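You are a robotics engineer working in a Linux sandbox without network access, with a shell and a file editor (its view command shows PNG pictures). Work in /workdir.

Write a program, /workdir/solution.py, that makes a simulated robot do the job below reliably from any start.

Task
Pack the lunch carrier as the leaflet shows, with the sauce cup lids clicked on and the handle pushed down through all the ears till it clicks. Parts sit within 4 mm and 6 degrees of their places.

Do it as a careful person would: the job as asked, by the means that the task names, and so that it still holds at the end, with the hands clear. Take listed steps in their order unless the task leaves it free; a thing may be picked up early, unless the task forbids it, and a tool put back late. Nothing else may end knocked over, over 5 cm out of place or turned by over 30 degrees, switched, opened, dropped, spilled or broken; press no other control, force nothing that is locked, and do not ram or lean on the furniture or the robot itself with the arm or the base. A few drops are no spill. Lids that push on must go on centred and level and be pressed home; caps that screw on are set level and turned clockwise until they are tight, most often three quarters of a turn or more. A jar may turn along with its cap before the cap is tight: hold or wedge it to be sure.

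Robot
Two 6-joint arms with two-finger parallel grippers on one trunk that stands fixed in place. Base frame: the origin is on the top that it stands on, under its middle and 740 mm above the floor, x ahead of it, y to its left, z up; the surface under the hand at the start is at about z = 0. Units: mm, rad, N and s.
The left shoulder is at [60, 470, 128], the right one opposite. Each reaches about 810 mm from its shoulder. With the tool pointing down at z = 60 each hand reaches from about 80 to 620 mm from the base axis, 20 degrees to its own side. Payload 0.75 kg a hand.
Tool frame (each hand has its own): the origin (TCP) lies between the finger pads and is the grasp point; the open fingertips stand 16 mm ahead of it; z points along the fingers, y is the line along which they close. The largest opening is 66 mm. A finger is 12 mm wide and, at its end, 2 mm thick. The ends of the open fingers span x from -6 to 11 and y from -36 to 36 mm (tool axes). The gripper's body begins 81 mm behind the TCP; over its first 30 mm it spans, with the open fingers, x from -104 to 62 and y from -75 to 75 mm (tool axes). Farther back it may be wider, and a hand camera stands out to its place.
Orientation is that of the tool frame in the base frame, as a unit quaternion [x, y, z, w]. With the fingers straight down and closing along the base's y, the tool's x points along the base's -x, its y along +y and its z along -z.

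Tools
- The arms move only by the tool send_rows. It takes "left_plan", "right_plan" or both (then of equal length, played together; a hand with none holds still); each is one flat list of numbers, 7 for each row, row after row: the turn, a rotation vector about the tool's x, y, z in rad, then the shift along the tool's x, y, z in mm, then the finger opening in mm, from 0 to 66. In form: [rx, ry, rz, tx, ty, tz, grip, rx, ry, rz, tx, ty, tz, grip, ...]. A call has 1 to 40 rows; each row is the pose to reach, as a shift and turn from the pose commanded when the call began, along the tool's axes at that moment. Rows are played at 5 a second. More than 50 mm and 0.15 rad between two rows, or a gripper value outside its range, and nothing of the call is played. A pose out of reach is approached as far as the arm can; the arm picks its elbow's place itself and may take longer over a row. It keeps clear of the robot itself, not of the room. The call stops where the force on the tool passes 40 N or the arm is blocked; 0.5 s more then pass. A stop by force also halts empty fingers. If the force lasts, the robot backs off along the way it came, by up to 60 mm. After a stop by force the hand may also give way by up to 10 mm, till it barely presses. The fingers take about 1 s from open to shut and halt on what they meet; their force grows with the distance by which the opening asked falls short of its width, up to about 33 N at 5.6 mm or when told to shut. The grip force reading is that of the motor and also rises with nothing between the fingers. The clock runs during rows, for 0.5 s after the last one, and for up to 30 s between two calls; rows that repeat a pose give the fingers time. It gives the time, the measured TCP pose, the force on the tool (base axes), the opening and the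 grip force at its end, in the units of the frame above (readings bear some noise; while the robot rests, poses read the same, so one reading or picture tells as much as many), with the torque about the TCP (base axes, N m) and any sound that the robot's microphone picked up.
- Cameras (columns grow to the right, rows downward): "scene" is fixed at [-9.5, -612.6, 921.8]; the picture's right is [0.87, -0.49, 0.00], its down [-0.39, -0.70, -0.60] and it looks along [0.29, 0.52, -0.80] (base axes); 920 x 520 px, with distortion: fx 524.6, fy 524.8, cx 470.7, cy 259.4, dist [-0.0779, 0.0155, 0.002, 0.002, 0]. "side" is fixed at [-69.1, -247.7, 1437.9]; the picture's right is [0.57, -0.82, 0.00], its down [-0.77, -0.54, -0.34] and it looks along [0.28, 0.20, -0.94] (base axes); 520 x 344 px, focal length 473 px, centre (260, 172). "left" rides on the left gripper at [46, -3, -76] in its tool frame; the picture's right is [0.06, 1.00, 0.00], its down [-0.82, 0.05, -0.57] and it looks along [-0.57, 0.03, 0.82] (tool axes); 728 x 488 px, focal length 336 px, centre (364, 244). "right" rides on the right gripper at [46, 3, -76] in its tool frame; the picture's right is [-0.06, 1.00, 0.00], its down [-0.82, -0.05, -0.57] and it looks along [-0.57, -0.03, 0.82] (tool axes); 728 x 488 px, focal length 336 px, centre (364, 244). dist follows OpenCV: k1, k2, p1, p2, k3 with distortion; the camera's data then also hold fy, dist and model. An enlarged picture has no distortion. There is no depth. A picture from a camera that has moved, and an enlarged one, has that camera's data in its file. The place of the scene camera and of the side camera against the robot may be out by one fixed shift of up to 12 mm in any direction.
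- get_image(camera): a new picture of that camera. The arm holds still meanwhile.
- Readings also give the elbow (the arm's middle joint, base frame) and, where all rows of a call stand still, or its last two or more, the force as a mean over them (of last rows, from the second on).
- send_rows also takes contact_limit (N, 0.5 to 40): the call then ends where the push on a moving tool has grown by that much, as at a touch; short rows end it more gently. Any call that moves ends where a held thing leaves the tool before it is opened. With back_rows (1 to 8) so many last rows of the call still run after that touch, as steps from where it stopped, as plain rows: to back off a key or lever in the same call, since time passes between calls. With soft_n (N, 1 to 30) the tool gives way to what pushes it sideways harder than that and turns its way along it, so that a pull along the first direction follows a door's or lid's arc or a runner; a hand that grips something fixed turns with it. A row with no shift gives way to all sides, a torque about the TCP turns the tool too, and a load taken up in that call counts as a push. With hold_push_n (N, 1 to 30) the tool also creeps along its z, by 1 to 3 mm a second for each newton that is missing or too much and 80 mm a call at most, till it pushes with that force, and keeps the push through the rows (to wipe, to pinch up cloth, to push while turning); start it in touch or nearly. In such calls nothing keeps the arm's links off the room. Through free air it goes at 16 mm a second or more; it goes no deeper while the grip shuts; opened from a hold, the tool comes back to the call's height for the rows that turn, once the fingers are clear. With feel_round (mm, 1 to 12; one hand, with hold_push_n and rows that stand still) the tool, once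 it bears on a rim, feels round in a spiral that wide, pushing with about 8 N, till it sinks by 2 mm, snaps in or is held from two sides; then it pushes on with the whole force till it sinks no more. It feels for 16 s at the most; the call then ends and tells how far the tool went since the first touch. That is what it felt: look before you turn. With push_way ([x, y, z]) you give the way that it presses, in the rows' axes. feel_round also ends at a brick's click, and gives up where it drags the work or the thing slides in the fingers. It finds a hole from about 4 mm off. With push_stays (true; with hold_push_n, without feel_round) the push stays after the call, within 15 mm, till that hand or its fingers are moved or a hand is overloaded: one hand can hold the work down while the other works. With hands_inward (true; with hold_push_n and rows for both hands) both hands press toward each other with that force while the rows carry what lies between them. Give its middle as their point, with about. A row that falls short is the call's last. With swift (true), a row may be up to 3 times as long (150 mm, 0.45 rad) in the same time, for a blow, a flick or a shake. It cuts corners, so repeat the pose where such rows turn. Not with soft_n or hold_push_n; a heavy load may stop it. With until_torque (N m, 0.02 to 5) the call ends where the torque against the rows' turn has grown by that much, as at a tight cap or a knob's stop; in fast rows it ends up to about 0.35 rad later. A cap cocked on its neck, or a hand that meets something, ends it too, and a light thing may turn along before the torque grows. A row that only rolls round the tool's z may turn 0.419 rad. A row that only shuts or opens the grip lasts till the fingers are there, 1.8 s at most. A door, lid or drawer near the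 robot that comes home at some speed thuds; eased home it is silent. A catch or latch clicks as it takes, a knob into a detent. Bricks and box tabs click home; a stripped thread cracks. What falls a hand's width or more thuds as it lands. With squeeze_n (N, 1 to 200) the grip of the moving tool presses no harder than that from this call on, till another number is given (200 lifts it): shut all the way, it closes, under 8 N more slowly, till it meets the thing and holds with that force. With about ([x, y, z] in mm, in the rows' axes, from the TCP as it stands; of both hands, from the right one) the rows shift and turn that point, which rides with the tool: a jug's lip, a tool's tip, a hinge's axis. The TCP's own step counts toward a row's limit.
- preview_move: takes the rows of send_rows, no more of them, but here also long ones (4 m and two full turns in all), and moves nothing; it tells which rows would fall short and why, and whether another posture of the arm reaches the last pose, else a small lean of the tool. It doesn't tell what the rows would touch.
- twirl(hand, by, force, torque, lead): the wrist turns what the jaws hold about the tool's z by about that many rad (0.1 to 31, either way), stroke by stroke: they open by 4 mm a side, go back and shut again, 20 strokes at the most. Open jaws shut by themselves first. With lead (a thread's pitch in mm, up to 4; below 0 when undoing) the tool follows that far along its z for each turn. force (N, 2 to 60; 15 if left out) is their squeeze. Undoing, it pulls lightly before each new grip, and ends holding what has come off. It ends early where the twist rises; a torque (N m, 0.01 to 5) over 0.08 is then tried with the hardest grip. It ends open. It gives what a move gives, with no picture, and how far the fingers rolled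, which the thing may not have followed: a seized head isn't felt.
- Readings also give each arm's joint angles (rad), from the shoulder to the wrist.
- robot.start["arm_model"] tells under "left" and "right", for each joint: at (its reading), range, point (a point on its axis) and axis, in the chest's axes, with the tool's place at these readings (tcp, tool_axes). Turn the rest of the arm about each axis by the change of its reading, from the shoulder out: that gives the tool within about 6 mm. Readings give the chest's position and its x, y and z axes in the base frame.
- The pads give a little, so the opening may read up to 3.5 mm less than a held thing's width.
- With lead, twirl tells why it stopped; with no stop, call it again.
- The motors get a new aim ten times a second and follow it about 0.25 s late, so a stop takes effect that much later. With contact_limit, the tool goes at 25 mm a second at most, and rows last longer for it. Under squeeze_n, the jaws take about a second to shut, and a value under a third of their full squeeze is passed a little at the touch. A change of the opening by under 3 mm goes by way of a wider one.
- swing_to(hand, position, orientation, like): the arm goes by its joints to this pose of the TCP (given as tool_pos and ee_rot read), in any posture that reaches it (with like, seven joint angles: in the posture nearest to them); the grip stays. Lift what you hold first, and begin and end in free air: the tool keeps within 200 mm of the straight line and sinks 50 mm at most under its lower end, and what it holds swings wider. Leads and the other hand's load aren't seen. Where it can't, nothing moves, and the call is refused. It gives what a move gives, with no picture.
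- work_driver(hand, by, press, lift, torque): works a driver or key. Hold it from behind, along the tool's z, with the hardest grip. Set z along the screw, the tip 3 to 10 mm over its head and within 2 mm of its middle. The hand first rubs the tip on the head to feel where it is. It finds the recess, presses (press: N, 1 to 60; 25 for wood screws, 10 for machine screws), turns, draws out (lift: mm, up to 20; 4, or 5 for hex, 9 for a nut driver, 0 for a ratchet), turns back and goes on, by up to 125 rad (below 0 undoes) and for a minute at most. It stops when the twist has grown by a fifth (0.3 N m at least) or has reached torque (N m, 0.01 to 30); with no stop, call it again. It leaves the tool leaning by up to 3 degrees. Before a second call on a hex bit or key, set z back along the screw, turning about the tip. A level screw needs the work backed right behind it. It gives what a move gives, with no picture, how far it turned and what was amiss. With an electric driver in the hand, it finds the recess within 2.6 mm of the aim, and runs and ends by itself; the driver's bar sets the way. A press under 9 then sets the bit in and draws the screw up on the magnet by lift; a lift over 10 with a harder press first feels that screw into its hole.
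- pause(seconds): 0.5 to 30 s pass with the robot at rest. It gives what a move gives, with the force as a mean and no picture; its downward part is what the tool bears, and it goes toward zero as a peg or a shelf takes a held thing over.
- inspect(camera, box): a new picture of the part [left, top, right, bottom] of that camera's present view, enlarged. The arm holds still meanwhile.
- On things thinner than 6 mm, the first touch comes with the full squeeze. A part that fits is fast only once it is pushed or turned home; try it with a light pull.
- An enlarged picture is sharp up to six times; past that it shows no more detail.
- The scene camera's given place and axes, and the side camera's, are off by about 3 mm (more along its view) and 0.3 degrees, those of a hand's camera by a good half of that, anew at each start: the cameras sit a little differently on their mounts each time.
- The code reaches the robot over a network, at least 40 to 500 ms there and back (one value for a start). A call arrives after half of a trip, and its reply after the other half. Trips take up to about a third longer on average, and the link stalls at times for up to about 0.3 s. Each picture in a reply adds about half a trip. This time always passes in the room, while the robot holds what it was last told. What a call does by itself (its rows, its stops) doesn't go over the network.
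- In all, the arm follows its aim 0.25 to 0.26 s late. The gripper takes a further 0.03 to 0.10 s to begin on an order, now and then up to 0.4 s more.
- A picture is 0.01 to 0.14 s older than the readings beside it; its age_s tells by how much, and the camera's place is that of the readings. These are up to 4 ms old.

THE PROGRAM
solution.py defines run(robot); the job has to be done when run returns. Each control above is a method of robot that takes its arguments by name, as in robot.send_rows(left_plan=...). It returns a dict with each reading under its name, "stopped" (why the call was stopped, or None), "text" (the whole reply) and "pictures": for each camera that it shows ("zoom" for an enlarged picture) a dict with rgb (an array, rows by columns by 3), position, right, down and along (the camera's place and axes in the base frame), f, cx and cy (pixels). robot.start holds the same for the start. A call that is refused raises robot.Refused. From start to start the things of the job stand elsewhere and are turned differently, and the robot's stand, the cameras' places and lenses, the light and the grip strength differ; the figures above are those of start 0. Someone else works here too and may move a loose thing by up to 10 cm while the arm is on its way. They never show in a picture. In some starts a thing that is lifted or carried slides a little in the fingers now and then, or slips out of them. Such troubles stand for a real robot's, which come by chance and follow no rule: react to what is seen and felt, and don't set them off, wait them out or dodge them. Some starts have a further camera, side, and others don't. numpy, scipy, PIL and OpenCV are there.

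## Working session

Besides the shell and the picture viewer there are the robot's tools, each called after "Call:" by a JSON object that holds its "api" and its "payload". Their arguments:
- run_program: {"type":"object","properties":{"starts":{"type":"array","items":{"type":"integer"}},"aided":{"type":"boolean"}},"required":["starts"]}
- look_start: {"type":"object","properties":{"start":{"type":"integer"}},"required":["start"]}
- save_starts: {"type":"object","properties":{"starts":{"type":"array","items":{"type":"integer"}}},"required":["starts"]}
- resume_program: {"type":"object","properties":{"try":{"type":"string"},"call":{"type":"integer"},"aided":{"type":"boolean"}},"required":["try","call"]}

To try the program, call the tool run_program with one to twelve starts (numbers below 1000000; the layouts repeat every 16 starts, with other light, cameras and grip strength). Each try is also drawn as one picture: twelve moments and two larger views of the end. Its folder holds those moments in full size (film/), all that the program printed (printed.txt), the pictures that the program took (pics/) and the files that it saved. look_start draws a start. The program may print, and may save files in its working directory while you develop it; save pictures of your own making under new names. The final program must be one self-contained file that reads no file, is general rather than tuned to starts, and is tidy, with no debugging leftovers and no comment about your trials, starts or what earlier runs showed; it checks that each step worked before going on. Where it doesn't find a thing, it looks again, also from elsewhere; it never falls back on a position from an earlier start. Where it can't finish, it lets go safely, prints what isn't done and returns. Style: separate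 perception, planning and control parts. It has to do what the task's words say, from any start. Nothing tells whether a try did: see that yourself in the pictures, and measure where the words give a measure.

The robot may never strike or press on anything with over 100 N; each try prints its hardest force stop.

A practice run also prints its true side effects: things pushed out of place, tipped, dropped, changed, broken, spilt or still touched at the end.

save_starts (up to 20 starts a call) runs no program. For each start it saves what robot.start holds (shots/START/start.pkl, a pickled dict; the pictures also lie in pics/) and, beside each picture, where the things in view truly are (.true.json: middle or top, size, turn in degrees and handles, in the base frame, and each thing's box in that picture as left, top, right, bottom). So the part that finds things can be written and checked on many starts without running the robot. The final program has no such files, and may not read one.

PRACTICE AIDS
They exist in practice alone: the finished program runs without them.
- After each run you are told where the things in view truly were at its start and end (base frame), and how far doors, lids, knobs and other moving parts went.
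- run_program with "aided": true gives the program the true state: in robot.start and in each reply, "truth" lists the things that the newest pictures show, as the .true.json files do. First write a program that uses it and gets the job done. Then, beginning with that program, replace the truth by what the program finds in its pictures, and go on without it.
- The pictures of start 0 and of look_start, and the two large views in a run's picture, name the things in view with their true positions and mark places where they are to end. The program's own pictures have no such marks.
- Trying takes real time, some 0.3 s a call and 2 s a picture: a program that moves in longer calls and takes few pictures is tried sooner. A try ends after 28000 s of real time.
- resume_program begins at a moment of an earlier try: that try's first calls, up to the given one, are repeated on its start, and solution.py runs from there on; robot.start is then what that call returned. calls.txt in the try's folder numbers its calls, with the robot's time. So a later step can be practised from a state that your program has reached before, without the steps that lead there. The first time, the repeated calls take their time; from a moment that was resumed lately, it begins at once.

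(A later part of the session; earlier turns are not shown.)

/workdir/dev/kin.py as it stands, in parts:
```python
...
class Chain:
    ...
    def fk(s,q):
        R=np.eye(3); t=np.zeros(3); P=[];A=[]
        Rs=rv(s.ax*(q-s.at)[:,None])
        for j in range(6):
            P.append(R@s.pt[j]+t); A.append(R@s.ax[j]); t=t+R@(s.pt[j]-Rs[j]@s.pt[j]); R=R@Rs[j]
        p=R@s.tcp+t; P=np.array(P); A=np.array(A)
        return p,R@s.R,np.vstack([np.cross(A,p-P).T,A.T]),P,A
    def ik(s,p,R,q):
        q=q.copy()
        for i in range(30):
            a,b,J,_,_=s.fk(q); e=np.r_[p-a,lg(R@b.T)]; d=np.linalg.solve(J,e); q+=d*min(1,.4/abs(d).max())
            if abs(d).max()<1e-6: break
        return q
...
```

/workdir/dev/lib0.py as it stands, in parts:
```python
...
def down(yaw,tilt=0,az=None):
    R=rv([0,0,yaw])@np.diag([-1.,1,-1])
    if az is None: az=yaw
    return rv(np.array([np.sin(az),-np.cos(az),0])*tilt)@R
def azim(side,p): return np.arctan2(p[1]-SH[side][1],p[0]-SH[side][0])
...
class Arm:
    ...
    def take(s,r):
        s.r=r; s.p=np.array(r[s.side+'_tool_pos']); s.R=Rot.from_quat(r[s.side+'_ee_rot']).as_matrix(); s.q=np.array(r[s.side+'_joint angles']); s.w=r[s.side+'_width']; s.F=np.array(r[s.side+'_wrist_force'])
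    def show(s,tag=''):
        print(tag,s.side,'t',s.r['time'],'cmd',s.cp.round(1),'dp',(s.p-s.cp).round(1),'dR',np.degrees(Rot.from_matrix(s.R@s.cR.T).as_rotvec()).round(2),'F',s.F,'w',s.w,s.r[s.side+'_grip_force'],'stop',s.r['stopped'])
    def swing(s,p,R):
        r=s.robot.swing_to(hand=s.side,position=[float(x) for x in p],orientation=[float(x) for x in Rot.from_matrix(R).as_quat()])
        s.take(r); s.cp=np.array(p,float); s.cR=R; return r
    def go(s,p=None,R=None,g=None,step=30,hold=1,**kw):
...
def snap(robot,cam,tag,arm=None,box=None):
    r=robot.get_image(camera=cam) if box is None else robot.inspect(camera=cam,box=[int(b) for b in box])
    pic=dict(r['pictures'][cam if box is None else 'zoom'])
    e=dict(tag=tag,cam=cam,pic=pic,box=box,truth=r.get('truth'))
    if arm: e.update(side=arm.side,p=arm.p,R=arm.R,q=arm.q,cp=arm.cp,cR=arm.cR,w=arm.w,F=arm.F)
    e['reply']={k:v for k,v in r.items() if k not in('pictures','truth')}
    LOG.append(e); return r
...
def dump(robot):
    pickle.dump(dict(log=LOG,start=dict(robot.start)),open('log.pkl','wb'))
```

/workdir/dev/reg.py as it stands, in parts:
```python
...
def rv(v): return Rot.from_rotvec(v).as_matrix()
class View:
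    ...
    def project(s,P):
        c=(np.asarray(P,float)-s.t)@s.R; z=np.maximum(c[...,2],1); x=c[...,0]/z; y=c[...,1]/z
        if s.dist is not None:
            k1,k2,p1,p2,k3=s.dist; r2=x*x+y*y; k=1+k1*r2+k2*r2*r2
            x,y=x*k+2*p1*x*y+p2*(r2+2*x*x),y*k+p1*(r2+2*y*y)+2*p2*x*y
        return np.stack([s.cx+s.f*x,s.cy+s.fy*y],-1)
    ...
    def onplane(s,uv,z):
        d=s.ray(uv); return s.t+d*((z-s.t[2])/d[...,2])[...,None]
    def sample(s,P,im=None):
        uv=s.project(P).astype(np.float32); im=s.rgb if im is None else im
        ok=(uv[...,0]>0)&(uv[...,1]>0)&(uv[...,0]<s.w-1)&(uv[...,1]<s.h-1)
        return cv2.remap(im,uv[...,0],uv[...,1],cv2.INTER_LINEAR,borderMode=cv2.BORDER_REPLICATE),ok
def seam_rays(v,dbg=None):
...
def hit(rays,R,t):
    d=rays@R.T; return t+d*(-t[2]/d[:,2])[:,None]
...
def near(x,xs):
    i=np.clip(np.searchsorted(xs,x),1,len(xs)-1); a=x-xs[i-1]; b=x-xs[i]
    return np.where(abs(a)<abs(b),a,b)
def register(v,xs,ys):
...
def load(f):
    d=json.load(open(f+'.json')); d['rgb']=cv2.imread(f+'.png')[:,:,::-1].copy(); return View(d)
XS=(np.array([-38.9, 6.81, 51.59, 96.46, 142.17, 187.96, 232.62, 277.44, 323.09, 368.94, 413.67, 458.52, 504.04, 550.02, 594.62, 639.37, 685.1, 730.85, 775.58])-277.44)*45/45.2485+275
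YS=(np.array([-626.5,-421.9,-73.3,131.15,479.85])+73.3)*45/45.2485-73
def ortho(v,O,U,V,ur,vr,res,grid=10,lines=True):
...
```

View /workdir/view/a.png

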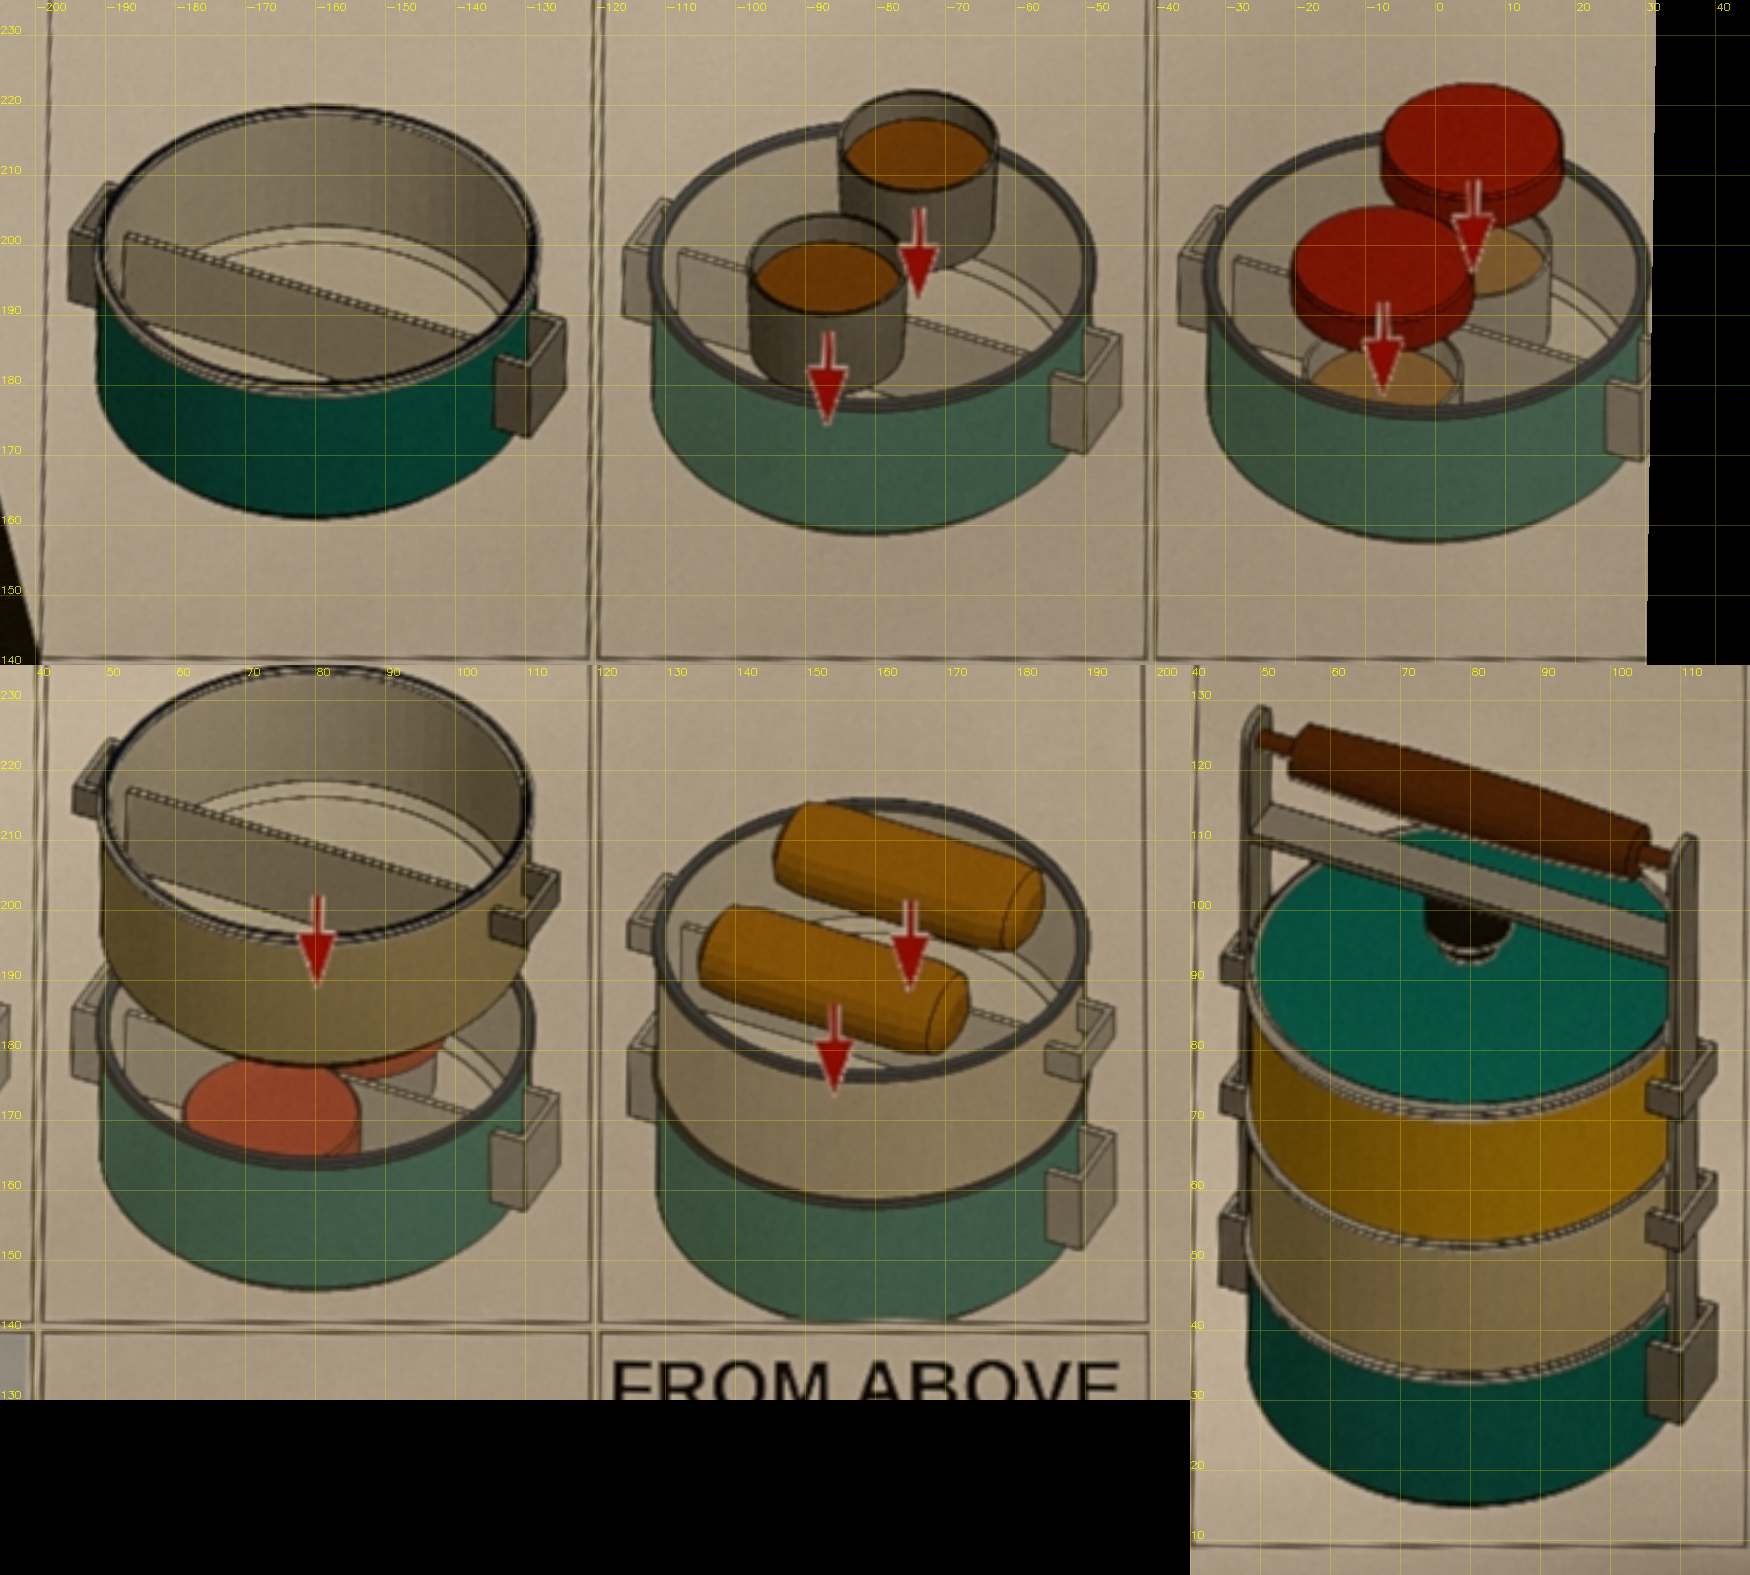

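```bash
cd /workdir; cat > dev/a8.py <<'E'
import sys; sys.path.insert(0,'dev')
from reg import *
np.set_printoptions(suppress=True,linewidth=250,precision=2)
D=pickle.load(open('runs/003_start0/log.pkl','rb')); log=D['log']
vs=[]
for e in log:
    if e['tag']=='rand':
        v=View(e['pic']); register(v,XS,YS); vs.append(v)
P='runs/004_start0/pics/'
def z(a,b):
    f=load(P+a); register(f,XS,YS); v=load(P+b); v.R,v.t=f.R,f.t; return v
zs=[z('272_left','273_zoom'),z('277_left','278_zoom'),z('281_left','282_zoom'),z('285_left','286_zoom'),z('272_left','274_zoom')]
sv=[View(e['pic']) for e in log if e['tag']=='map' and e['cam']=='scene']
rs=[seam_rays(v) for v in sv]; A=np.vstack([r[0] for r in rs]); B=np.vstack([r[1] for r in rs]); v=sv[0]
def res(x):
    R=rv(x[:3])@v.R0; t=v.t0+x[3:]; return np.r_[near(hit(A,R,t)[:,0],XS),near(hit(B,R,t)[:,1],YS)]
x=np.zeros(6)
for fs in (3,.5,.15): x=least_squares(res,x,loss='cauchy',f_scale=fs,x_scale=[.001]*3+[1]*3).x
print('scene',np.degrees(x[:3]),x[3:])
sv+=[load('runs/002_start0/pics/%03d_zoom'%i) for i in (7,8,9,10,12,13)]
for s in sv: s.R=rv(x[:3])@v.R0; s.t=v.t0+x[3:]
pickle.dump((vs,zs,sv),open('dev/views0.pkl','wb'))
E
python3 dev/a8.py
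cat > dev/a9.py <<'E'
import sys; sys.path.insert(0,'dev')
from reg import *
np.set_printoptions(suppress=True,linewidth=250,precision=2)
vs,zs,sv=pickle.load(open('dev/views0.pkl','rb'))
def circ(views,c,r,z,feat,sign,span=3,thr=.1):
    x=np.array([*c,r,z],float)
    for it in range(3):
        obs=[]
        for v in views:
            th=np.linspace(0,2*np.pi,120,endpoint=False); d=np.arange(-span,span+.01,.1)
            P=np.stack([x[0]+np.outer(np.cos(th),x[2]+d),x[1]+np.outer(np.sin(th),x[2]+d),np.full((120,len(d)),x[3])],-1)
            im,ok=v.sample(P,v.rgb.astype(np.float32)); g=cv2.GaussianBlur(feat(im),(0,0),sigmaX=3,sigmaY=.1); g=np.gradient(g,axis=1)*10*sign; i=g.argmax(1); k=ok.all(1)&(g.max(1)>thr)&(i>2)&(i<len(d)-3)&((P[:,0]-v.t)@v.R[:,2]>10)
            if k.sum()>20: obs.append((v,v.project(P[np.arange(120),i][k])))
        f=lambda x:np.concatenate([np.linalg.norm(v.onplane(uv,x[3])[:,:2]-x[:2],axis=1)-x[2] for v,uv in obs])
        s=least_squares(f,x,loss='cauchy',f_scale=.2); x=s.x
    return x,np.median(abs(s.fun)),len(obs)
V=vs+zs[:3]+sv
for c in ([260,-76],[165,91],[456,50]):
    print('inner',circ(V,c,56.5,52,lambda im:im[...,0]/150,-1))
    print('outer',circ(V,c,60,51,lambda im:(im[...,0]+im[...,1]-2*im[...,2])/150,1))
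for c in ([366,214],[269,284]):
    print('cup out',circ(V,c,21.5,31,lambda im:im[...,2]/80,-1))
    print('cup in',circ(V,c,20.5,31,lambda im:im[...,2]/80,1))
for c in ([400,390],[497,189]): print('lid',circ(V,c,25,12,lambda im:im[...,0]/120,-1))
print('tinlid',circ(V,[348,-473],57,6,lambda im:im[...,1]/100,-1))
E
python3 dev/a9.py
```

```text
scene [ 0.18 -0.12  0.25] [-1.02  3.21 -5.2 ]
inner (array([260.62, -75.51,  57.38,  50.77]), np.float64(0.3007183716502233), 35)
outer (array([260.5 , -75.4 ,  60.93,  51.59]), np.float64(0.20050206692060613), 36)
inner (array([165.14,  91.6 ,  57.7 ,  50.33]), np.float64(0.30865677893532606), 27)
outer (array([164.94,  91.67,  61.23,  51.14]), np.float64(0.29512175207782576), 28)
inner (array([456.84,  50.58,  57.18,  50.81]), np.float64(0.45647839135236623), 35)
outer (array([456.8 ,  50.57,  61.34,  50.86]), np.float64(0.29794202030903705), 35)
cup out (array([367.06, 214.57,  22.17,  31.08]), np.float64(0.11469385823287226), 31)
cup in (array([367.05, 214.6 ,  20.48,  31.06]), np.float64(0.19707293646607127), 30)
cup out (array([269.49, 285.35,  22.14,  31.21]), np.float64(0.10458742687769984), 19)
cup in (array([269.51, 285.37,  20.49,  31.09]), np.float64(0.1964052698150489), 19)
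lid (array([400.66, 391.24,  24.9 ,  10.8 ]), np.float64(0.2871469716801194), 20)
lid (array([498.07, 190.08,  25.07,  10.61]), np.float64(0.2070862218724301), 26)
tinlid (array([ 349.16, -471.95,   58.95,    7.85]), np.float64(0.20412487512827227), 20)
```

```bash
cd /workdir; cat > dev/a10.py <<'E'
import sys; sys.path.insert(0,'dev')
from reg import *
vs,zs,sv=pickle.load(open('dev/views0.pkl','rb'))
def ax(d): y=np.radians(d); return np.array([np.cos(y),np.sin(y),0]),np.array([-np.sin(y),np.cos(y),0])
Z=np.array([0,0,1.])
U,N=ax(-88); T=np.array([260.55,-75.45,0]); U2,N2=ax(-6); C=np.array([165,91.6,0])
a=[ortho(zs[2],T+Z*42,U,N,(-80,-45),(-20,20),10,5),ortho(zs[1],T-U*69.5,N,Z,(-20,20),(10,50),10,5),ortho(sv[-5],C,U2,Z,(-75,75),(-5,52.14),7,10)]
U3,N3=ax(-82); H=np.array([449.5,-198.5,0]); Zt=Z-N3*.03
b=[ortho(sv[9],H,U3,Zt,(-100,100),(0,215),4.2,10),ortho(sv[-2],[349.1,-472,34],[1,0,0],[0,1,0],(-25,25),(-25,25),8,5)]
b.append(ortho(sv[-5],C+Z*42,U2,N2,(-80,-20),(-25,25),8,5))
c=[ortho(sv[-5],C+Z*2,U2,N2,(-60,60),(0,65),3.5,10),ortho(zs[0],[367.05,214.6,0],[0,1,0],Z,(-27,27),(-10,45),8,5)]
def hs(a):
    h=max(i.shape[0] for i in a); return np.hstack([np.pad(i,((0,h-i.shape[0]),(0,0),(0,0))) for i in a])
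def vst(a):
    w=max(i.shape[1] for i in a); return np.vstack([np.pad(i,((0,0),(0,w-i.shape[1]),(0,0))) for i in a])
cv2.imwrite('view/a.png',vst([hs(a),hs([b[0],vst([hs(b[1:]),hs(c)])])]))
E
python3 dev/a10.py
```

```text
(no output)
```

View /workdir/view/a.png

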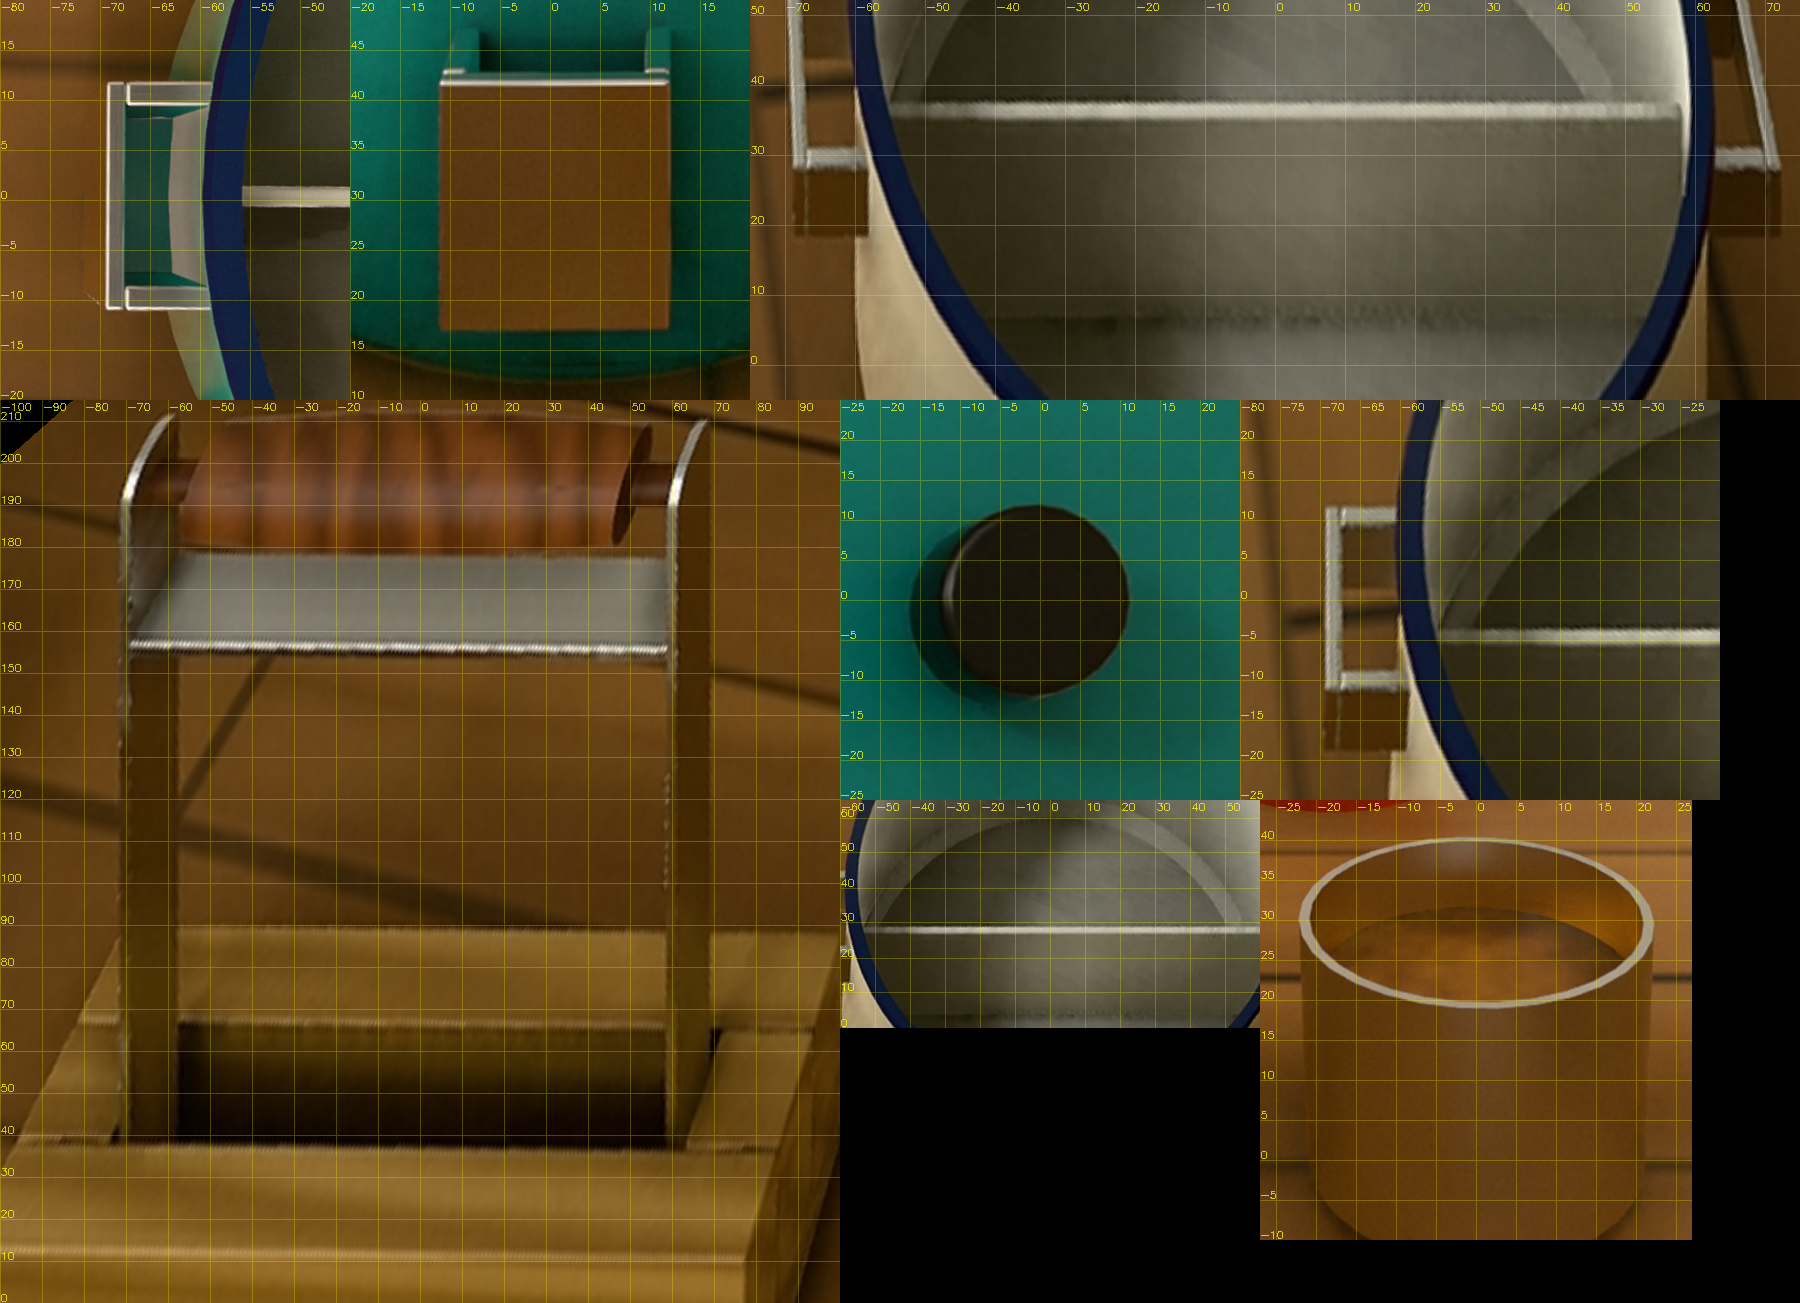

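```bash
cd /workdir; cat > dev/a11.py <<'E'
import sys,pickle,glob; sys.path.insert(0,'dev')
from kin import *
np.set_printoptions(suppress=True,linewidth=250,precision=2)
D=pickle.load(open('shots/0/start.pkl','rb')); C=Chain(D['arm_model']['left'])
q0,rec=pickle.load(open(glob.glob('runs/004*/fric.pkl')[0],'rb'))
qm=np.array([C.ik(x[2],x[3],x[4]) for x in rec]); qc=np.array([x[1] for x in rec]); qr=np.array([x[4] for x in rec])
print('read-ik',(qr-qm).std(0)*1000)
tau=np.array([C.fk(q)[2].T@np.r_[x[5]/1000,x[6]] for q,x in zip(qm,rec)])
e=(qr+qm)/2-qc; n=len(e); A=np.c_[e,np.ones(n),np.arange(n)/n]
K=np.linalg.lstsq(A,tau,rcond=None)[0]; print(K.T); print('res',(tau-A@K).std(0),'tau',tau.std(0),tau.min(0),tau.max(0))
print('e',e.mean(0)*1000,e.std(0)*1000)
for i in list(range(33,45))+list(range(165,180)): print(((qc[i]-q0)*1000).round(),((qr[i]-q0)*1000).round(),tau[i])
E
python3 dev/a11.py
```

```text
read-ik [0.58 0.95 1.21 0.75 1.22 1.03]
[[ 42.76   0.69   5.95  18.85   7.83   0.41  -0.05   0.03]
 [  0.98  44.24  94.57  -1.19 108.77 -10.79  -1.49   0.08]
 [ 10.73 -94.68 138.3  -32.85 276.75 -30.21   0.54   0.21]
 [ 22.3   -0.69   2.63  14.22   5.95   8.62  -0.02   0.03]
 [  8.26 -96.34  63.96 -25.9  161.66 -16.44   1.14   0.14]
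 [  2.22  -3.58  -0.19   7.41  -0.43   9.4    0.04   0.03]]
res [0.24 0.39 0.94 0.11 0.55 0.05] tau [0.26 0.63 1.45 0.13 0.95 0.06] [-0.65 -1.61 -3.01 -0.36 -2.22 -0.17] [0.67 1.72 3.54 0.29 2.28 0.13]
e [-1.03 16.19  7.78 -0.35  0.04  0.29] [2.58 5.63 4.47 1.93 3.92 3.01]
[0. 0. 0. 0. 0. 0.] [-8. 14.  9.  0. -3.  1.] [ 0.08 -0.33 -0.66 -0.03 -0.29  0.  ]
[0. 4. 0. 0. 0. 0.] [-8. 18.  5.  0.  8.  1.] [-0.23  0.97  3.25 -0.1   2.    0.11]
[0. 8. 0. 0. 0. 0.] [-7. 18.  5.  0.  4.  1.] [-0.47 -0.56  0.02 -0.25  0.37  0.07]
[ 0. 12.  0.  0.  0.  0.] [-7. 20.  5.  0.  3.  1.] [-0.25  0.15  1.43 -0.14  0.98  0.05]
[ 0. 16.  0.  0.  0.  0.] [-7. 20.  7.  0. -3.  1.] [-0.52 -1.47 -1.05 -0.27 -0.06  0.05]
[ 0. 20.  0.  0.  0.  0.] [-7. 28.  9.  0.  8.  1.] [0.16 0.02 2.13 0.11 1.58 0.05]
[ 0. 24.  0.  0.  0.  0.] [-7. 32.  7.  0.  4.  1.] [-0.54 -0.67  0.78 -0.17  1.03  0.07]
[ 0. 28.  0.  0.  0.  0.] [-7. 33.  9.  0. -1.  1.] [-0.47 -0.92 -0.08 -0.14  0.46  0.04]
[ 0. 32.  0.  0.  0.  0.] [ -7.  33.  14.   0. -11.   1.] [-0.23 -1.48 -1.29 -0.03 -0.23  0.11]
[ 0. 28.  0.  0.  0.  0.] [-5. 33. 16.  0. -8.  1.] [-0.14 -0.72  0.27 -0.03  0.48  0.07]
[ 0. 24.  0.  0.  0.  0.] [-5. 35. 14.  0. -1.  1.] [0.17 1.   3.26 0.13 1.99 0.1 ]
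[ 0. 20.  0.  0.  0.  0.] [-5. 35. 11.  0.  6.  1.] [-0.26  1.    3.01 -0.12  1.8   0.05]
[0. 0. 0. 0. 0. 0.] [-1. 18.  9. -2.  4.  1.] [0.4  0.18 0.79 0.13 0.47 0.02]
[0. 0. 0. 0. 0. 4.] [-1. 18.  9. -2.  4.  1.] [ 0.12 -0.15  0.1  -0.    0.2   0.01]
[0. 0. 0. 0. 0. 8.] [-1. 18.  9.  0.  6.  3.] [-0.32  0.86  1.62 -0.29  0.77 -0.09]
[ 0.  0.  0.  0.  0. 12.] [-1. 18.  7. -2.  3.  8.] [-0.07 -0.23 -0.6   0.   -0.29 -0.11]
[ 0.  0.  0.  0.  0. 16.] [-1. 18.  7. -2.  3.  8.] [-0.52  0.36 -0.21 -0.2  -0.32 -0.07]
[ 0.  0.  0.  0.  0. 20.] [-1. 18.  7.  0.  4. 10.] [ 0.12 -0.01 -0.03 -0.11 -0.06 -0.12]
[ 0.  0.  0.  0.  0. 24.] [-1. 18.  7.  0.  3. 15.] [ 0.41  0.33  1.13  0.04  0.65 -0.13]
[ 0.  0.  0.  0.  0. 28.] [-1. 18.  7.  2.  4. 15.] [ 0.43  0.51  0.62  0.05  0.24 -0.11]
[ 0.  0.  0.  0.  0. 32.] [-1. 18.  7.  0. -1. 29.] [-0.19 -0.91 -1.68 -0.1  -0.8  -0.08]
[ 0.  0.  0.  0.  0. 28.] [-1. 18.  7.  2. -1. 29.] [0.26 0.29 0.38 0.06 0.11 0.03]
[ 0.  0.  0.  0.  0. 24.] [-1. 18.  7.  2. -1. 29.] [0.13 0.34 0.39 0.01 0.06 0.01]
[ 0.  0.  0.  0.  0. 20.] [-1. 18.  7.  2.  1. 24.] [-0.16 -0.12 -0.33 -0.11 -0.27  0.07]
[ 0.  0.  0.  0.  0. 16.] [-1. 18.  7.  2.  1. 22.] [0.59 0.66 1.16 0.23 0.6  0.11]
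[ 0.  0.  0.  0.  0. 12.] [-1. 18.  7.  3.  1. 15.] [0.16 0.24 0.9  0.05 0.54 0.1 ]
[0. 0. 0. 0. 0. 8.] [-1. 18.  5.  0.  3. 13.] [-0.5  -0.22 -0.66 -0.03 -0.36  0.1 ]
```

```bash
cd /workdir; cat > dev/e3.py <<'E'
def run(robot):
    L=Arm(robot,'left'); R=Arm(robot,'right'); AA=(L,R)
    T=[np.array([260,25.,100]),np.array([540,-480.,50])]
    for A,p in zip(AA,T): A.swing(p+[0,0,90],down(azim(A.side,p)))
    print(robot.preview_move(left_plan=[0,0,0,0,0,10,66, 0,0,0,-200,0,0,66])['text'])
    print({k:v for k,v in robot.preview_move(left_plan=[0,0,0,0,-220,0,66]).items() if k!='truth'})
    def both(paths):
        kw={A.side+'_plan':[float(x) for p in P for x in [0,0,0,*(A.cR.T@(p-A.cp)),A.g]] for A,P in zip(AA,paths)}
        r=robot.send_rows(**kw)
        for A,P in zip(AA,paths): A.take(r); A.cp=P[-1]
    def line(a,b,n,h): return [a+(b-a)*i/n for i in range(1,n+1)]+[b]*h
    rng=np.random.default_rng(1); rec=[]
    for trial in range(4):
        for S in range(4):
            both([line(A.cp,t+[*rng.normal(0,8,2),45],2,0) for A,t in zip(AA,T)])
            both([line(A.cp,t+[0,0,8+(24 if S==3 else 0)],3,0) for A,t in zip(AA,T)])
            for i in range(6):
                P=[]
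                for A,t in zip(AA,T):
                    e=t-A.p
                    if S==0: P.append(line(A.cp,A.cp+e*.8,1,0))
                    if S==1: P.append(line(A.cp,A.cp+e*.8,5,1))
                    if S==2:
                        c=A.cp+e*.8; P.append([c+A.cR@np.array([a,a,0]) for a in (5,5,-4,-4,3,3,-2,-2,0,0)])
                    if S==3: e[2]=-5; P.append(line(A.cp,A.cp+e*.8,3,0))
                both(P); rec.append((S,trial,i,[A.cR.T@(A.p-t) for A,t in zip(AA,T)],[A.cR.T@(A.cp-t) for A,t in zip(AA,T)],[np.degrees(Rot.from_matrix(A.cR.T@A.R).as_rotvec()) for A in AA]))
    pickle.dump(rec,open('conv.pkl','wb'))
    for i in range(2): L.take(robot.pause(seconds=1)); L.show('pause')
    for g in (50,55,50,55): L.go(g=g); L.show('grip')
    L.go([280,150,260],down(-np.pi/2),g=66); R.go([280,-140,200],down(np.pi/2,0.8)); snap(robot,'right','f',R); snap(robot,'left','f',L); snap(robot,'right','fz',R,[243,260,485,422])
    L.go([280,150,260],down(0)); snap(robot,'left','f',L); snap(robot,'right','fz',R,[243,260,485,422])
    for g in (30,0): L.go(g=g,hold=4); snap(robot,'left','f',L)
    L.go([330,210,60],down(-1.9,0.3),g=66)
    R.go([258,-64,110],down(np.radians(90.5)),g=30); snap(robot,'right','tin',R)
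    R.go([258,-64,42],step=10); R.show(); snap(robot,'right','tin',R)
    r=R.go(g=0,hold=3); R.show(); snap(robot,'right','tin',R)
    R.go([258,-64,200],step=15); R.show(); print(snap(robot,'right','tin',R)['truth'][0])
    snap(robot,'left','tin',L); snap(robot,'left','tinz',L,[243,300,485,462])
    R.go([265,0,100],down(0.7),step=15); R.show()
    r=R.go([265,0,30],step=4,contact_limit=6); R.show(); print(r['text'][:300])
    print(robot.preview_move(right_plan=[0,0,0,0,0,0,0])['text'])
    R.go(g=0); R.show('zero')
    R.go(g=30,hold=3); R.show('open'); R.go([265,0,150]); R.show()
    dump(robot)
E
cat dev/lib0.py dev/e3.py > solution.py
```

```text
(no output)
```

Call:
{"api": "run_program", "payload": {"starts": [0], "aided": true}}

```text
start 0: the program ran to its end; ended at 290 s after 167 calls; force stops 0; side effects: none; picture: runs/005_start0/film.png
truly, at the start (base frame, mm): teal tin middle [260.0, -72.0, 26.0], turned -88.0 degrees; cream tin middle [165.0, 95.0, 26.0], turned -6.0 degrees; yellow tin middle [456.0, 54.0, 26.0], turned 3.0 degrees; tin lid middle [348.0, -469.0, 17.0], turned 148.0 degrees; sauce cup middle [366.0, 218.0, 16.0], turned -105.0 degrees; spring roll middle [118.0, -153.0, 13.0], turned -95.0 degrees; sauce cup middle [269.0, 288.0, 16.0], turned -45.0 degrees; spring roll middle [353.0, -212.0, 13.0], turned -100.0 degrees; sauce cup lid middle [400.0, 394.0, 6.0], turned 11.0 degrees; sauce cup lid middle [497.0, 193.0, 6.0], turned 117.0 degrees; carrier handle middle [446.0, -195.0, 107.0], turned -82.0 degrees; square dish middle [257.0, -245.0, 4.0], turned -90.0 degrees; leaflet middle [665.0, 182.0, 133.0], turned -87.0 degrees; handle holder middle [449.0, -195.0, 25.0], turned -82.0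 degrees
truly, at the end (base frame, mm): teal tin middle [272.0, -11.0, 26.0], turned -138.0 degrees; cream tin middle [165.0, 95.0, 26.0], turned -6.0 degrees; yellow tin middle [456.0, 54.0, 26.0], turned 3.0 degrees; tin lid middle [348.0, -469.0, 17.0], turned 148.0 degrees; sauce cup middle [366.0, 218.0, 16.0], turned -105.0 degrees; spring roll middle [118.0, -153.0, 13.0], turned -95.0 degrees; sauce cup middle [269.0, 288.0, 16.0], turned -45.0 degrees; spring roll middle [353.0, -212.0, 13.0], turned -100.0 degrees; sauce cup lid middle [400.0, 394.0, 6.0], turned 11.0 degrees; sauce cup lid middle [497.0, 193.0, 6.0], turned 117.0 degrees; carrier handle middle [446.0, -195.0, 107.0], turned -82.0 degrees; square dish middle [257.0, -245.0, 4.0], turned -90.0 degrees; handle holder middle [449.0, -195.0, 25.0], turned -82.0 degrees; leaflet middle [665.0, 182.0, 133.0], turned -87.0 degrees
ched; short by 140.0 mm and 0.0 rad; no clear posture reaches the last pose from here)
{'stopped': None, 'text': 'every row is in reach', 'every row is in reach': '', 'pictures': {}}
pause left t 232.6 cmd [262.1  24.  108. ] dp [-2.2  0.6 -6.9] dR [0.85 0.27 0.04] F [-2.   4.9  0.7] w 66.0 0.1 stop None
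pause left t 234.4 cmd [262.1  24.  108. ] dp [-2.2  0.6 -7.1] dR [0.85 0.27 0.04] F [-2.1  4.1  0.3] w 66.0 0.1 stop None
grip left t 235.9 cmd [262.1  24.  108. ] dp [-2.8  1.6 -8. ] dR [1.23 0.43 0.04] F [-4.4  8.3  0.4] w 50.0 0.1 stop None
grip left t 237.8 cmd [262.1  24.  108. ] dp [-3.4  1.7 -7.8] dR [1.26 0.68 0.04] F [-2.8  5.2 -1.7] w 55.0 0.0 stop None
grip left t 239.2 cmd [262.1  24.  108. ] dp [-2.6  0.4 -7.9] dR [0.88 0.52 0.04] F [ 1.8 -5.1  1.2] w 50.0 0.0 stop None
grip left t 241.1 cmd [262.1  24.  108. ] dp [-2.9  0.4 -8. ] dR [0.94 0.62 0.04] F [-0.2  0.4 -1.1] w 55.0 0.1 stop None
 right t 269.6 cmd [258. -64.  42.] dp [ 0.1 -2.3 -2.9] dR [-0.49  0.32 -0.34] F [1.  1.  2.7] w 30.0 0.1 stop None
 right t 272.3 cmd [258. -64.  42.] dp [ 0.  -2.7 -3.3] dR [-0.57  0.24 -0.01] F [1.  1.5 4.1] w 1.5 32.8 stop None
 right t 276.1 cmd [258. -64. 200.] dp [  0.4  -2.2 -20.3] dR [-2.68  1.2  -0.26] F [ 0.9  0.5 -6.4] w 1.5 32.7 stop None
{'name': 'teal tin', 'centre': [258.0, -71.0, 167.0], 'size': [139.0, 120.0, 52.0], 'yaw': -88.0, 'tilt': 4, 'foot_top_z': [135.0, 199.0]}
 right t 280.4 cmd [265.   0. 100.] dp [  0.5  -7.1 -10.5] dR [-1.58  0.64  0.13] F [ -4.8 -12.   -3. ] w 1.5 32.8 stop None
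 right t 284.5 cmd [265.   0.  30.] dp [ 1.5 -3.4  9.4] dR [-0.51  0.06  0.13] F [-0.7 -1.1 -1.3] w 1.5 33.5 stop stopped in row 16 (right hand): the force on the tool changed by as much as was asked; the commanded pose now lies on the row's line, as far along as the tool got
time: 284.5
left_tool_pos: [326.5, 210.9, 54.0]
left_ee_rot: [0.805, 0.575, -0.124, 0.078]
left_wrist_force: [-2.4, 1.1, 0.7]
left_ft_torque: [-0.03, -0.1, 0.02]
left_width: 66.0
left_grip_force: 0.1
left_joint angles: [0.62, 0.161, 0.0, 2.011, 0.358, 0.934, -1.491]
left_elbow: [146.9, 408.1, 415.0]
every row is in reach
zero right t 286.1 cmd [265.   0.  30.] dp [ 1.3 -3.6  9.5] dR [-0.66  0.13  0.13] F [-1.5 -2.9 -1. ] w 1.5 32.8 stop None
open right t 288.2 cmd [265.   0.  30.] dp [ 1.4 -3.7  9.6] dR [-0.76  0.09  0.13] F [ 0.6  0.9 -0.2] w 30.5 0.0 stop None
 right t 290.1 cmd [265.   0. 150.] dp [ 2.2 -3.   0.8] dR [-1.68  0.6  -0.12] F [ 0.5 -1.1 -4.2] w 30.5 0.0 stop None
```

```bash
cd /workdir; head -c 2200 runs/005*/printed.txt; echo; python3 - <<'E'
import pickle,glob,numpy as np
rec=pickle.load(open(glob.glob('runs/005*/conv.pkl')[0],'rb'))
f=lambda a:' '.join('%4.1f'%x for x in a)
for S in range(4):
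  print('S',S)
  for a in range(2):
    for t in range(4):
        r=np.array([x[3][a] for x in rec if x[0]==S and x[1]==t]); print(f(r[:,0]),'|',f(r[:,1]),'|',f(r[:,2]) if S<3 else '')
E
```

```text
left hand would fall short: row 2 (row 2: the arm is stretched; short by 140.0 mm and 0.0 rad; no clear posture reaches the last pose from here)
{'stopped': None, 'text': 'every row is in reach', 'every row is in reach': '', 'pictures': {}}
pause left t 232.6 cmd [262.1  24.  108. ] dp [-2.2  0.6 -6.9] dR [0.85 0.27 0.04] F [-2.   4.9  0.7] w 66.0 0.1 stop None
pause left t 234.4 cmd [262.1  24.  108. ] dp [-2.2  0.6 -7.1] dR [0.85 0.27 0.04] F [-2.1  4.1  0.3] w 66.0 0.1 stop None
grip left t 235.9 cmd [262.1  24.  108. ] dp [-2.8  1.6 -8. ] dR [1.23 0.43 0.04] F [-4.4  8.3  0.4] w 50.0 0.1 stop None
grip left t 237.8 cmd [262.1  24.  108. ] dp [-3.4  1.7 -7.8] dR [1.26 0.68 0.04] F [-2.8  5.2 -1.7] w 55.0 0.0 stop None
grip left t 239.2 cmd [262.1  24.  108. ] dp [-2.6  0.4 -7.9] dR [0.88 0.52 0.04] F [ 1.8 -5.1  1.2] w 50.0 0.0 stop None
grip left t 241.1 cmd [262.1  24.  108. ] dp [-2.9  0.4 -8. ] dR [0.94 0.62 0.04] F [-0.2  0.4 -1.1] w 55.0 0.1 stop None
 right t 269.6 cmd [258. -64.  42.] dp [ 0.1 -2.3 -2.9] dR [-0.49  0.32 -0.34] F [1.  1.  2.7] w 30.0 0.1 stop None
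 right t 272.3 cmd [258. -64.  42.] dp [ 0.  -2.7 -3.3] dR [-0.57  0.24 -0.01] F [1.  1.5 4.1] w 1.5 32.8 stop None
 right t 276.1 cmd [258. -64. 200.] dp [  0.4  -2.2 -20.3] dR [-2.68  1.2  -0.26] F [ 0.9  0.5 -6.4] w 1.5 32.7 stop None
{'name': 'teal tin', 'centre': [258.0, -71.0, 167.0], 'size': [139.0, 120.0, 52.0], 'yaw': -88.0, 'tilt': 4, 'foot_top_z': [135.0, 199.0]}
 right t 280.4 cmd [265.   0. 100.] dp [  0.5  -7.1 -10.5] dR [-1.58  0.64  0.13] F [ -4.8 -12.   -3. ] w 1.5 32.8 stop None
 right t 284.5 cmd [265.   0.  30.] dp [ 1.5 -3.4  9.4] dR [-0.51  0.06  0.13] F [-0.7 -1.1 -1.3] w 1.5 33.5 stop stopped in row 16 (right hand): the force on the tool changed by as much as was asked; the commanded pose now lies on the row's line, as far along as the tool got
time: 284.5
left_tool_pos: [326.5, 210.9, 54.0]
left_ee_rot: [0.805, 0.575, -0.124, 0.078]
left_wrist_force: [-2.4, 1.1, 0.7]
left_ft_torque: [-0.03, -0.1, 0.02]
left_width: 66.0
left_grip_force: 0.1
left_joint angles: [0.62, 0.161, 0.0, 2.011, 0.358, 0.934, -1.491]
left_elbow: [146.9, 408.1, 415.0]
every row is in reach
zero ri
S 0
 0.4  0.5  0.9  1.1  1.5 -0.4 |  0.2  0.1  0.1 -0.0  0.1 -0.2 | -0.6  1.7  1.8  1.9  0.0 -0.5
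 2.6  1.5 -0.1 -0.2 -0.4 -0.6 |  1.0  0.9  0.7 -0.2 -0.3 -0.4 |  0.7 -0.3 -0.5  1.0  0.9  0.9
 1.4  1.4 -0.0 -0.1 -0.3 -0.5 |  0.8  0.7  0.3  0.3  0.2 -0.1 |  1.7  2.6  0.3  0.2  0.2  0.1
 0.6  0.3  0.1  0.2  0.7  1.7 |  0.9 -0.5 -0.3 -0.4 -0.4 -0.4 | -1.3 -0.1  0.8  1.1  2.2  2.3
 0.4  0.5  0.7  1.1  2.3  0.6 | -0.6 -0.5 -0.4 -0.2  0.9  0.7 | -0.1  0.2  0.4  2.0  2.9  0.6
 0.6  0.7  0.4  0.8  1.9  1.2 | -0.1 -0.1 -0.1 -0.1  0.1 -0.1 | -0.7 -0.5  0.3  1.1  1.7  1.8
 1.4  2.0  1.0 -0.4 -0.6 -0.7 |  2.0  0.5 -0.1 -1.4 -1.4 -1.5 | -0.6  1.1  1.2  0.0 -0.1 -0.1
 1.2  1.4  2.1  0.3  0.7  0.0 | -0.0  0.2  0.6  0.5  0.6  0.4 |  0.2  1.3  2.5  1.5  1.4  0.1
S 1
 1.3  0.7  1.1  0.6  0.1 -0.2 |  0.5 -0.3 -0.2 -0.6 -0.7 -0.4 |  0.1  0.9  1.6  0.6  0.2 -0.2
 3.8  0.4 -0.5 -2.4 -2.1 -0.7 | -0.2 -0.1 -0.1 -0.1 -0.0  0.0 |  3.4 -4.2 -3.2 -1.7  2.3  3.5
 3.8 -0.7 -2.5 -0.6 -0.4  0.7 | -1.6 -0.6  0.3  0.4  0.4  0.7 |  5.1 -4.6 -4.9  0.5  1.3  1.7
 1.7  0.7  0.5 -0.4 -0.4 -0.6 |  0.9  0.7  0.3 -0.3 -0.4 -0.5 | -0.6 -1.8 -0.9  0.3  0.3  0.4
 3.0  0.4 -0.9 -0.8 -1.2 -0.6 |  0.9  0.4  0.1 -0.1 -0.2 -0.4 |  3.1 -0.1  0.7  0.6  0.7  1.2
 4.0  1.4 -0.1 -0.5 -1.3 -2.1 |  1.1  0.2 -0.8 -0.9 -0.9 -0.9 |  3.3 -1.5 -3.2 -1.6 -0.8  0.6
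 0.7  1.0  1.3  2.2 -0.1 -0.4 | -1.2 -1.0 -0.8  0.4  0.2  0.5 |  0.9  1.2  1.5  1.4  0.7  0.1
 3.7  1.0 -0.3 -1.2 -0.9 -1.2 |  0.0  0.3  0.4  0.4  0.6  0.6 |  3.8 -1.5 -2.4 -2.3 -0.7 -0.4
S 2
 2.3 -1.3  0.8  0.1  0.2  1.2 |  0.2 -0.1 -0.1  0.5  0.8 -1.2 |  5.9 -1.3  1.8 -1.0  2.1  1.8
 1.6 -1.7  1.6  0.7 -1.3 -0.8 |  2.6  1.3  0.7 -0.8  0.6 -0.7 | -1.0 -1.4  4.1 -1.3 -0.1 -2.5
-0.4  1.4  1.2 -0.3  0.4 -0.1 |  1.2 -1.4  2.5 -0.8 -0.2 -1.5 |  2.6  1.9  0.0 -1.4  3.6  1.7
-0.2 -0.6  0.0 -0.7  0.3  1.7 | -3.3  0.6  0.0 -0.7  0.1 -0.4 | -3.0  3.1 -1.3 -2.0 -0.1  2.0
 3.0 -0.0  0.6 -1.0 -0.7  0.3 | -0.8 -1.7  0.2  0.1  0.7 -0.1 |  5.5  1.1  2.9 -0.3  0.8  1.5
 0.7  1.8  0.6 -0.7 -0.8 -0.4 | -0.6  0.8  1.1 -0.5  0.1  0.0 |  5.7  1.8  1.6 -1.2  1.0 -3.1
 3.2 -0.1  0.6  0.6  0.7  0.9 |  2.0  1.6 -0.6  0.8  0.4 -0.3 |  4.7  4.5 -1.3 -0.2  0.7  2.5
 2.7  1.7  0.8 -0.3  0.2  0.5 |  2.5 -1.7 -0.0  1.5 -1.1  1.6 |  7.2  1.0 -2.0 -0.8  0.9  2.2
S 3
 0.3 -0.2 -0.3  0.5 -0.1  0.0 | -1.4  0.1  1.0  0.9  1.0  1.1 | 
-0.3  0.3  0.3  0.0  0.4 -0.3 |  0.6  0.7  0.5 -0.1 -0.1 -0.1 | 
 1.4  0.1  0.2  0.4  0.8 -0.7 | -1.4 -1.0 -0.1 -0.1  0.7  0.8 | 
-0.0 -0.6 -0.1  1.2  0.0 -0.2 | -0.4 -0.4 -0.4 -0.2 -0.1 -0.2 | 
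 2.9  0.3 -1.1 -4.4  0.7 -0.2 |  0.3  0.4  0.5  0.2 -0.0  0.1 | 
 1.0 -0.6  0.4 -0.8 -0.2 -0.3 | -0.4  0.7  0.6  0.7  0.8  0.6 | 
 0.7 -0.2 -0.9  0.9  0.1  0.2 | -0.5 -0.4 -0.3 -0.1 -0.3 -0.1 | 
 0.4 -1.7 -2.9  0.1 -0.6 -0.4 | -0.6 -0.3  0.2  0.4  0.2  0.4 | 
```

```bash
cd /workdir; cat > dev/a12.py <<'E'
import sys; sys.path.insert(0,'dev')
from reg import *
from kin import *
np.set_printoptions(suppress=True,linewidth=250,precision=2)
D=pickle.load(open('runs/005_start0/log.pkl','rb')); log=D['log']
print([(i,e['tag'],e['cam']) for i,e in enumerate(log)])
V=[View(e['pic']) for e in log]
for i in (0,1,3): print(register(V[i],XS,YS)[1:])
def tool(i):
    v=V[i]; e=log[i]; dR=v.R@v.R0.T; R=dR@e['R']; return v.t+dR@(e['p']-v.t0)-R@[-.4,-1.5,.2],R
for i in (2,4): V[i].R,V[i].t=V[0].R,V[0].t
p,R=tool(1); a=ortho(V[2],p,R[:,1],-R[:,2],(-75,75),(-25,70),6,10)
p,R=tool(3); b=ortho(V[4],p-R[:,1]*34,R[:,0],-R[:,2],(-75,75),(-25,70),6,10)
ims=[cv2.resize(V[i].rgb[:,:,::-1],(600,402),interpolation=cv2.INTER_AREA) for i in (5,6,9,10,11,12)]
cv2.imwrite('view/a.png',np.vstack([np.hstack([a,b]),np.hstack(ims[:3]),np.hstack(ims[3:])]))
E
python3 dev/a12.py
```

```text
[(0, 'f', 'right'), (1, 'f', 'left'), (2, 'fz', 'right'), (3, 'f', 'left'), (4, 'fz', 'right'), (5, 'f', 'left'), (6, 'f', 'left'), (7, 'tin', 'right'), (8, 'tin', 'right'), (9, 'tin', 'right'), (10, 'tin', 'right'), (11, 'tin', 'left'), (12, 'tinz', 'left')]
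(np.float64(0.02522153221075644), 655, 102)
(np.float64(0.03723901432809884), 2258, 289)
(np.float64(0.03635848593888096), 2617, 221)
```

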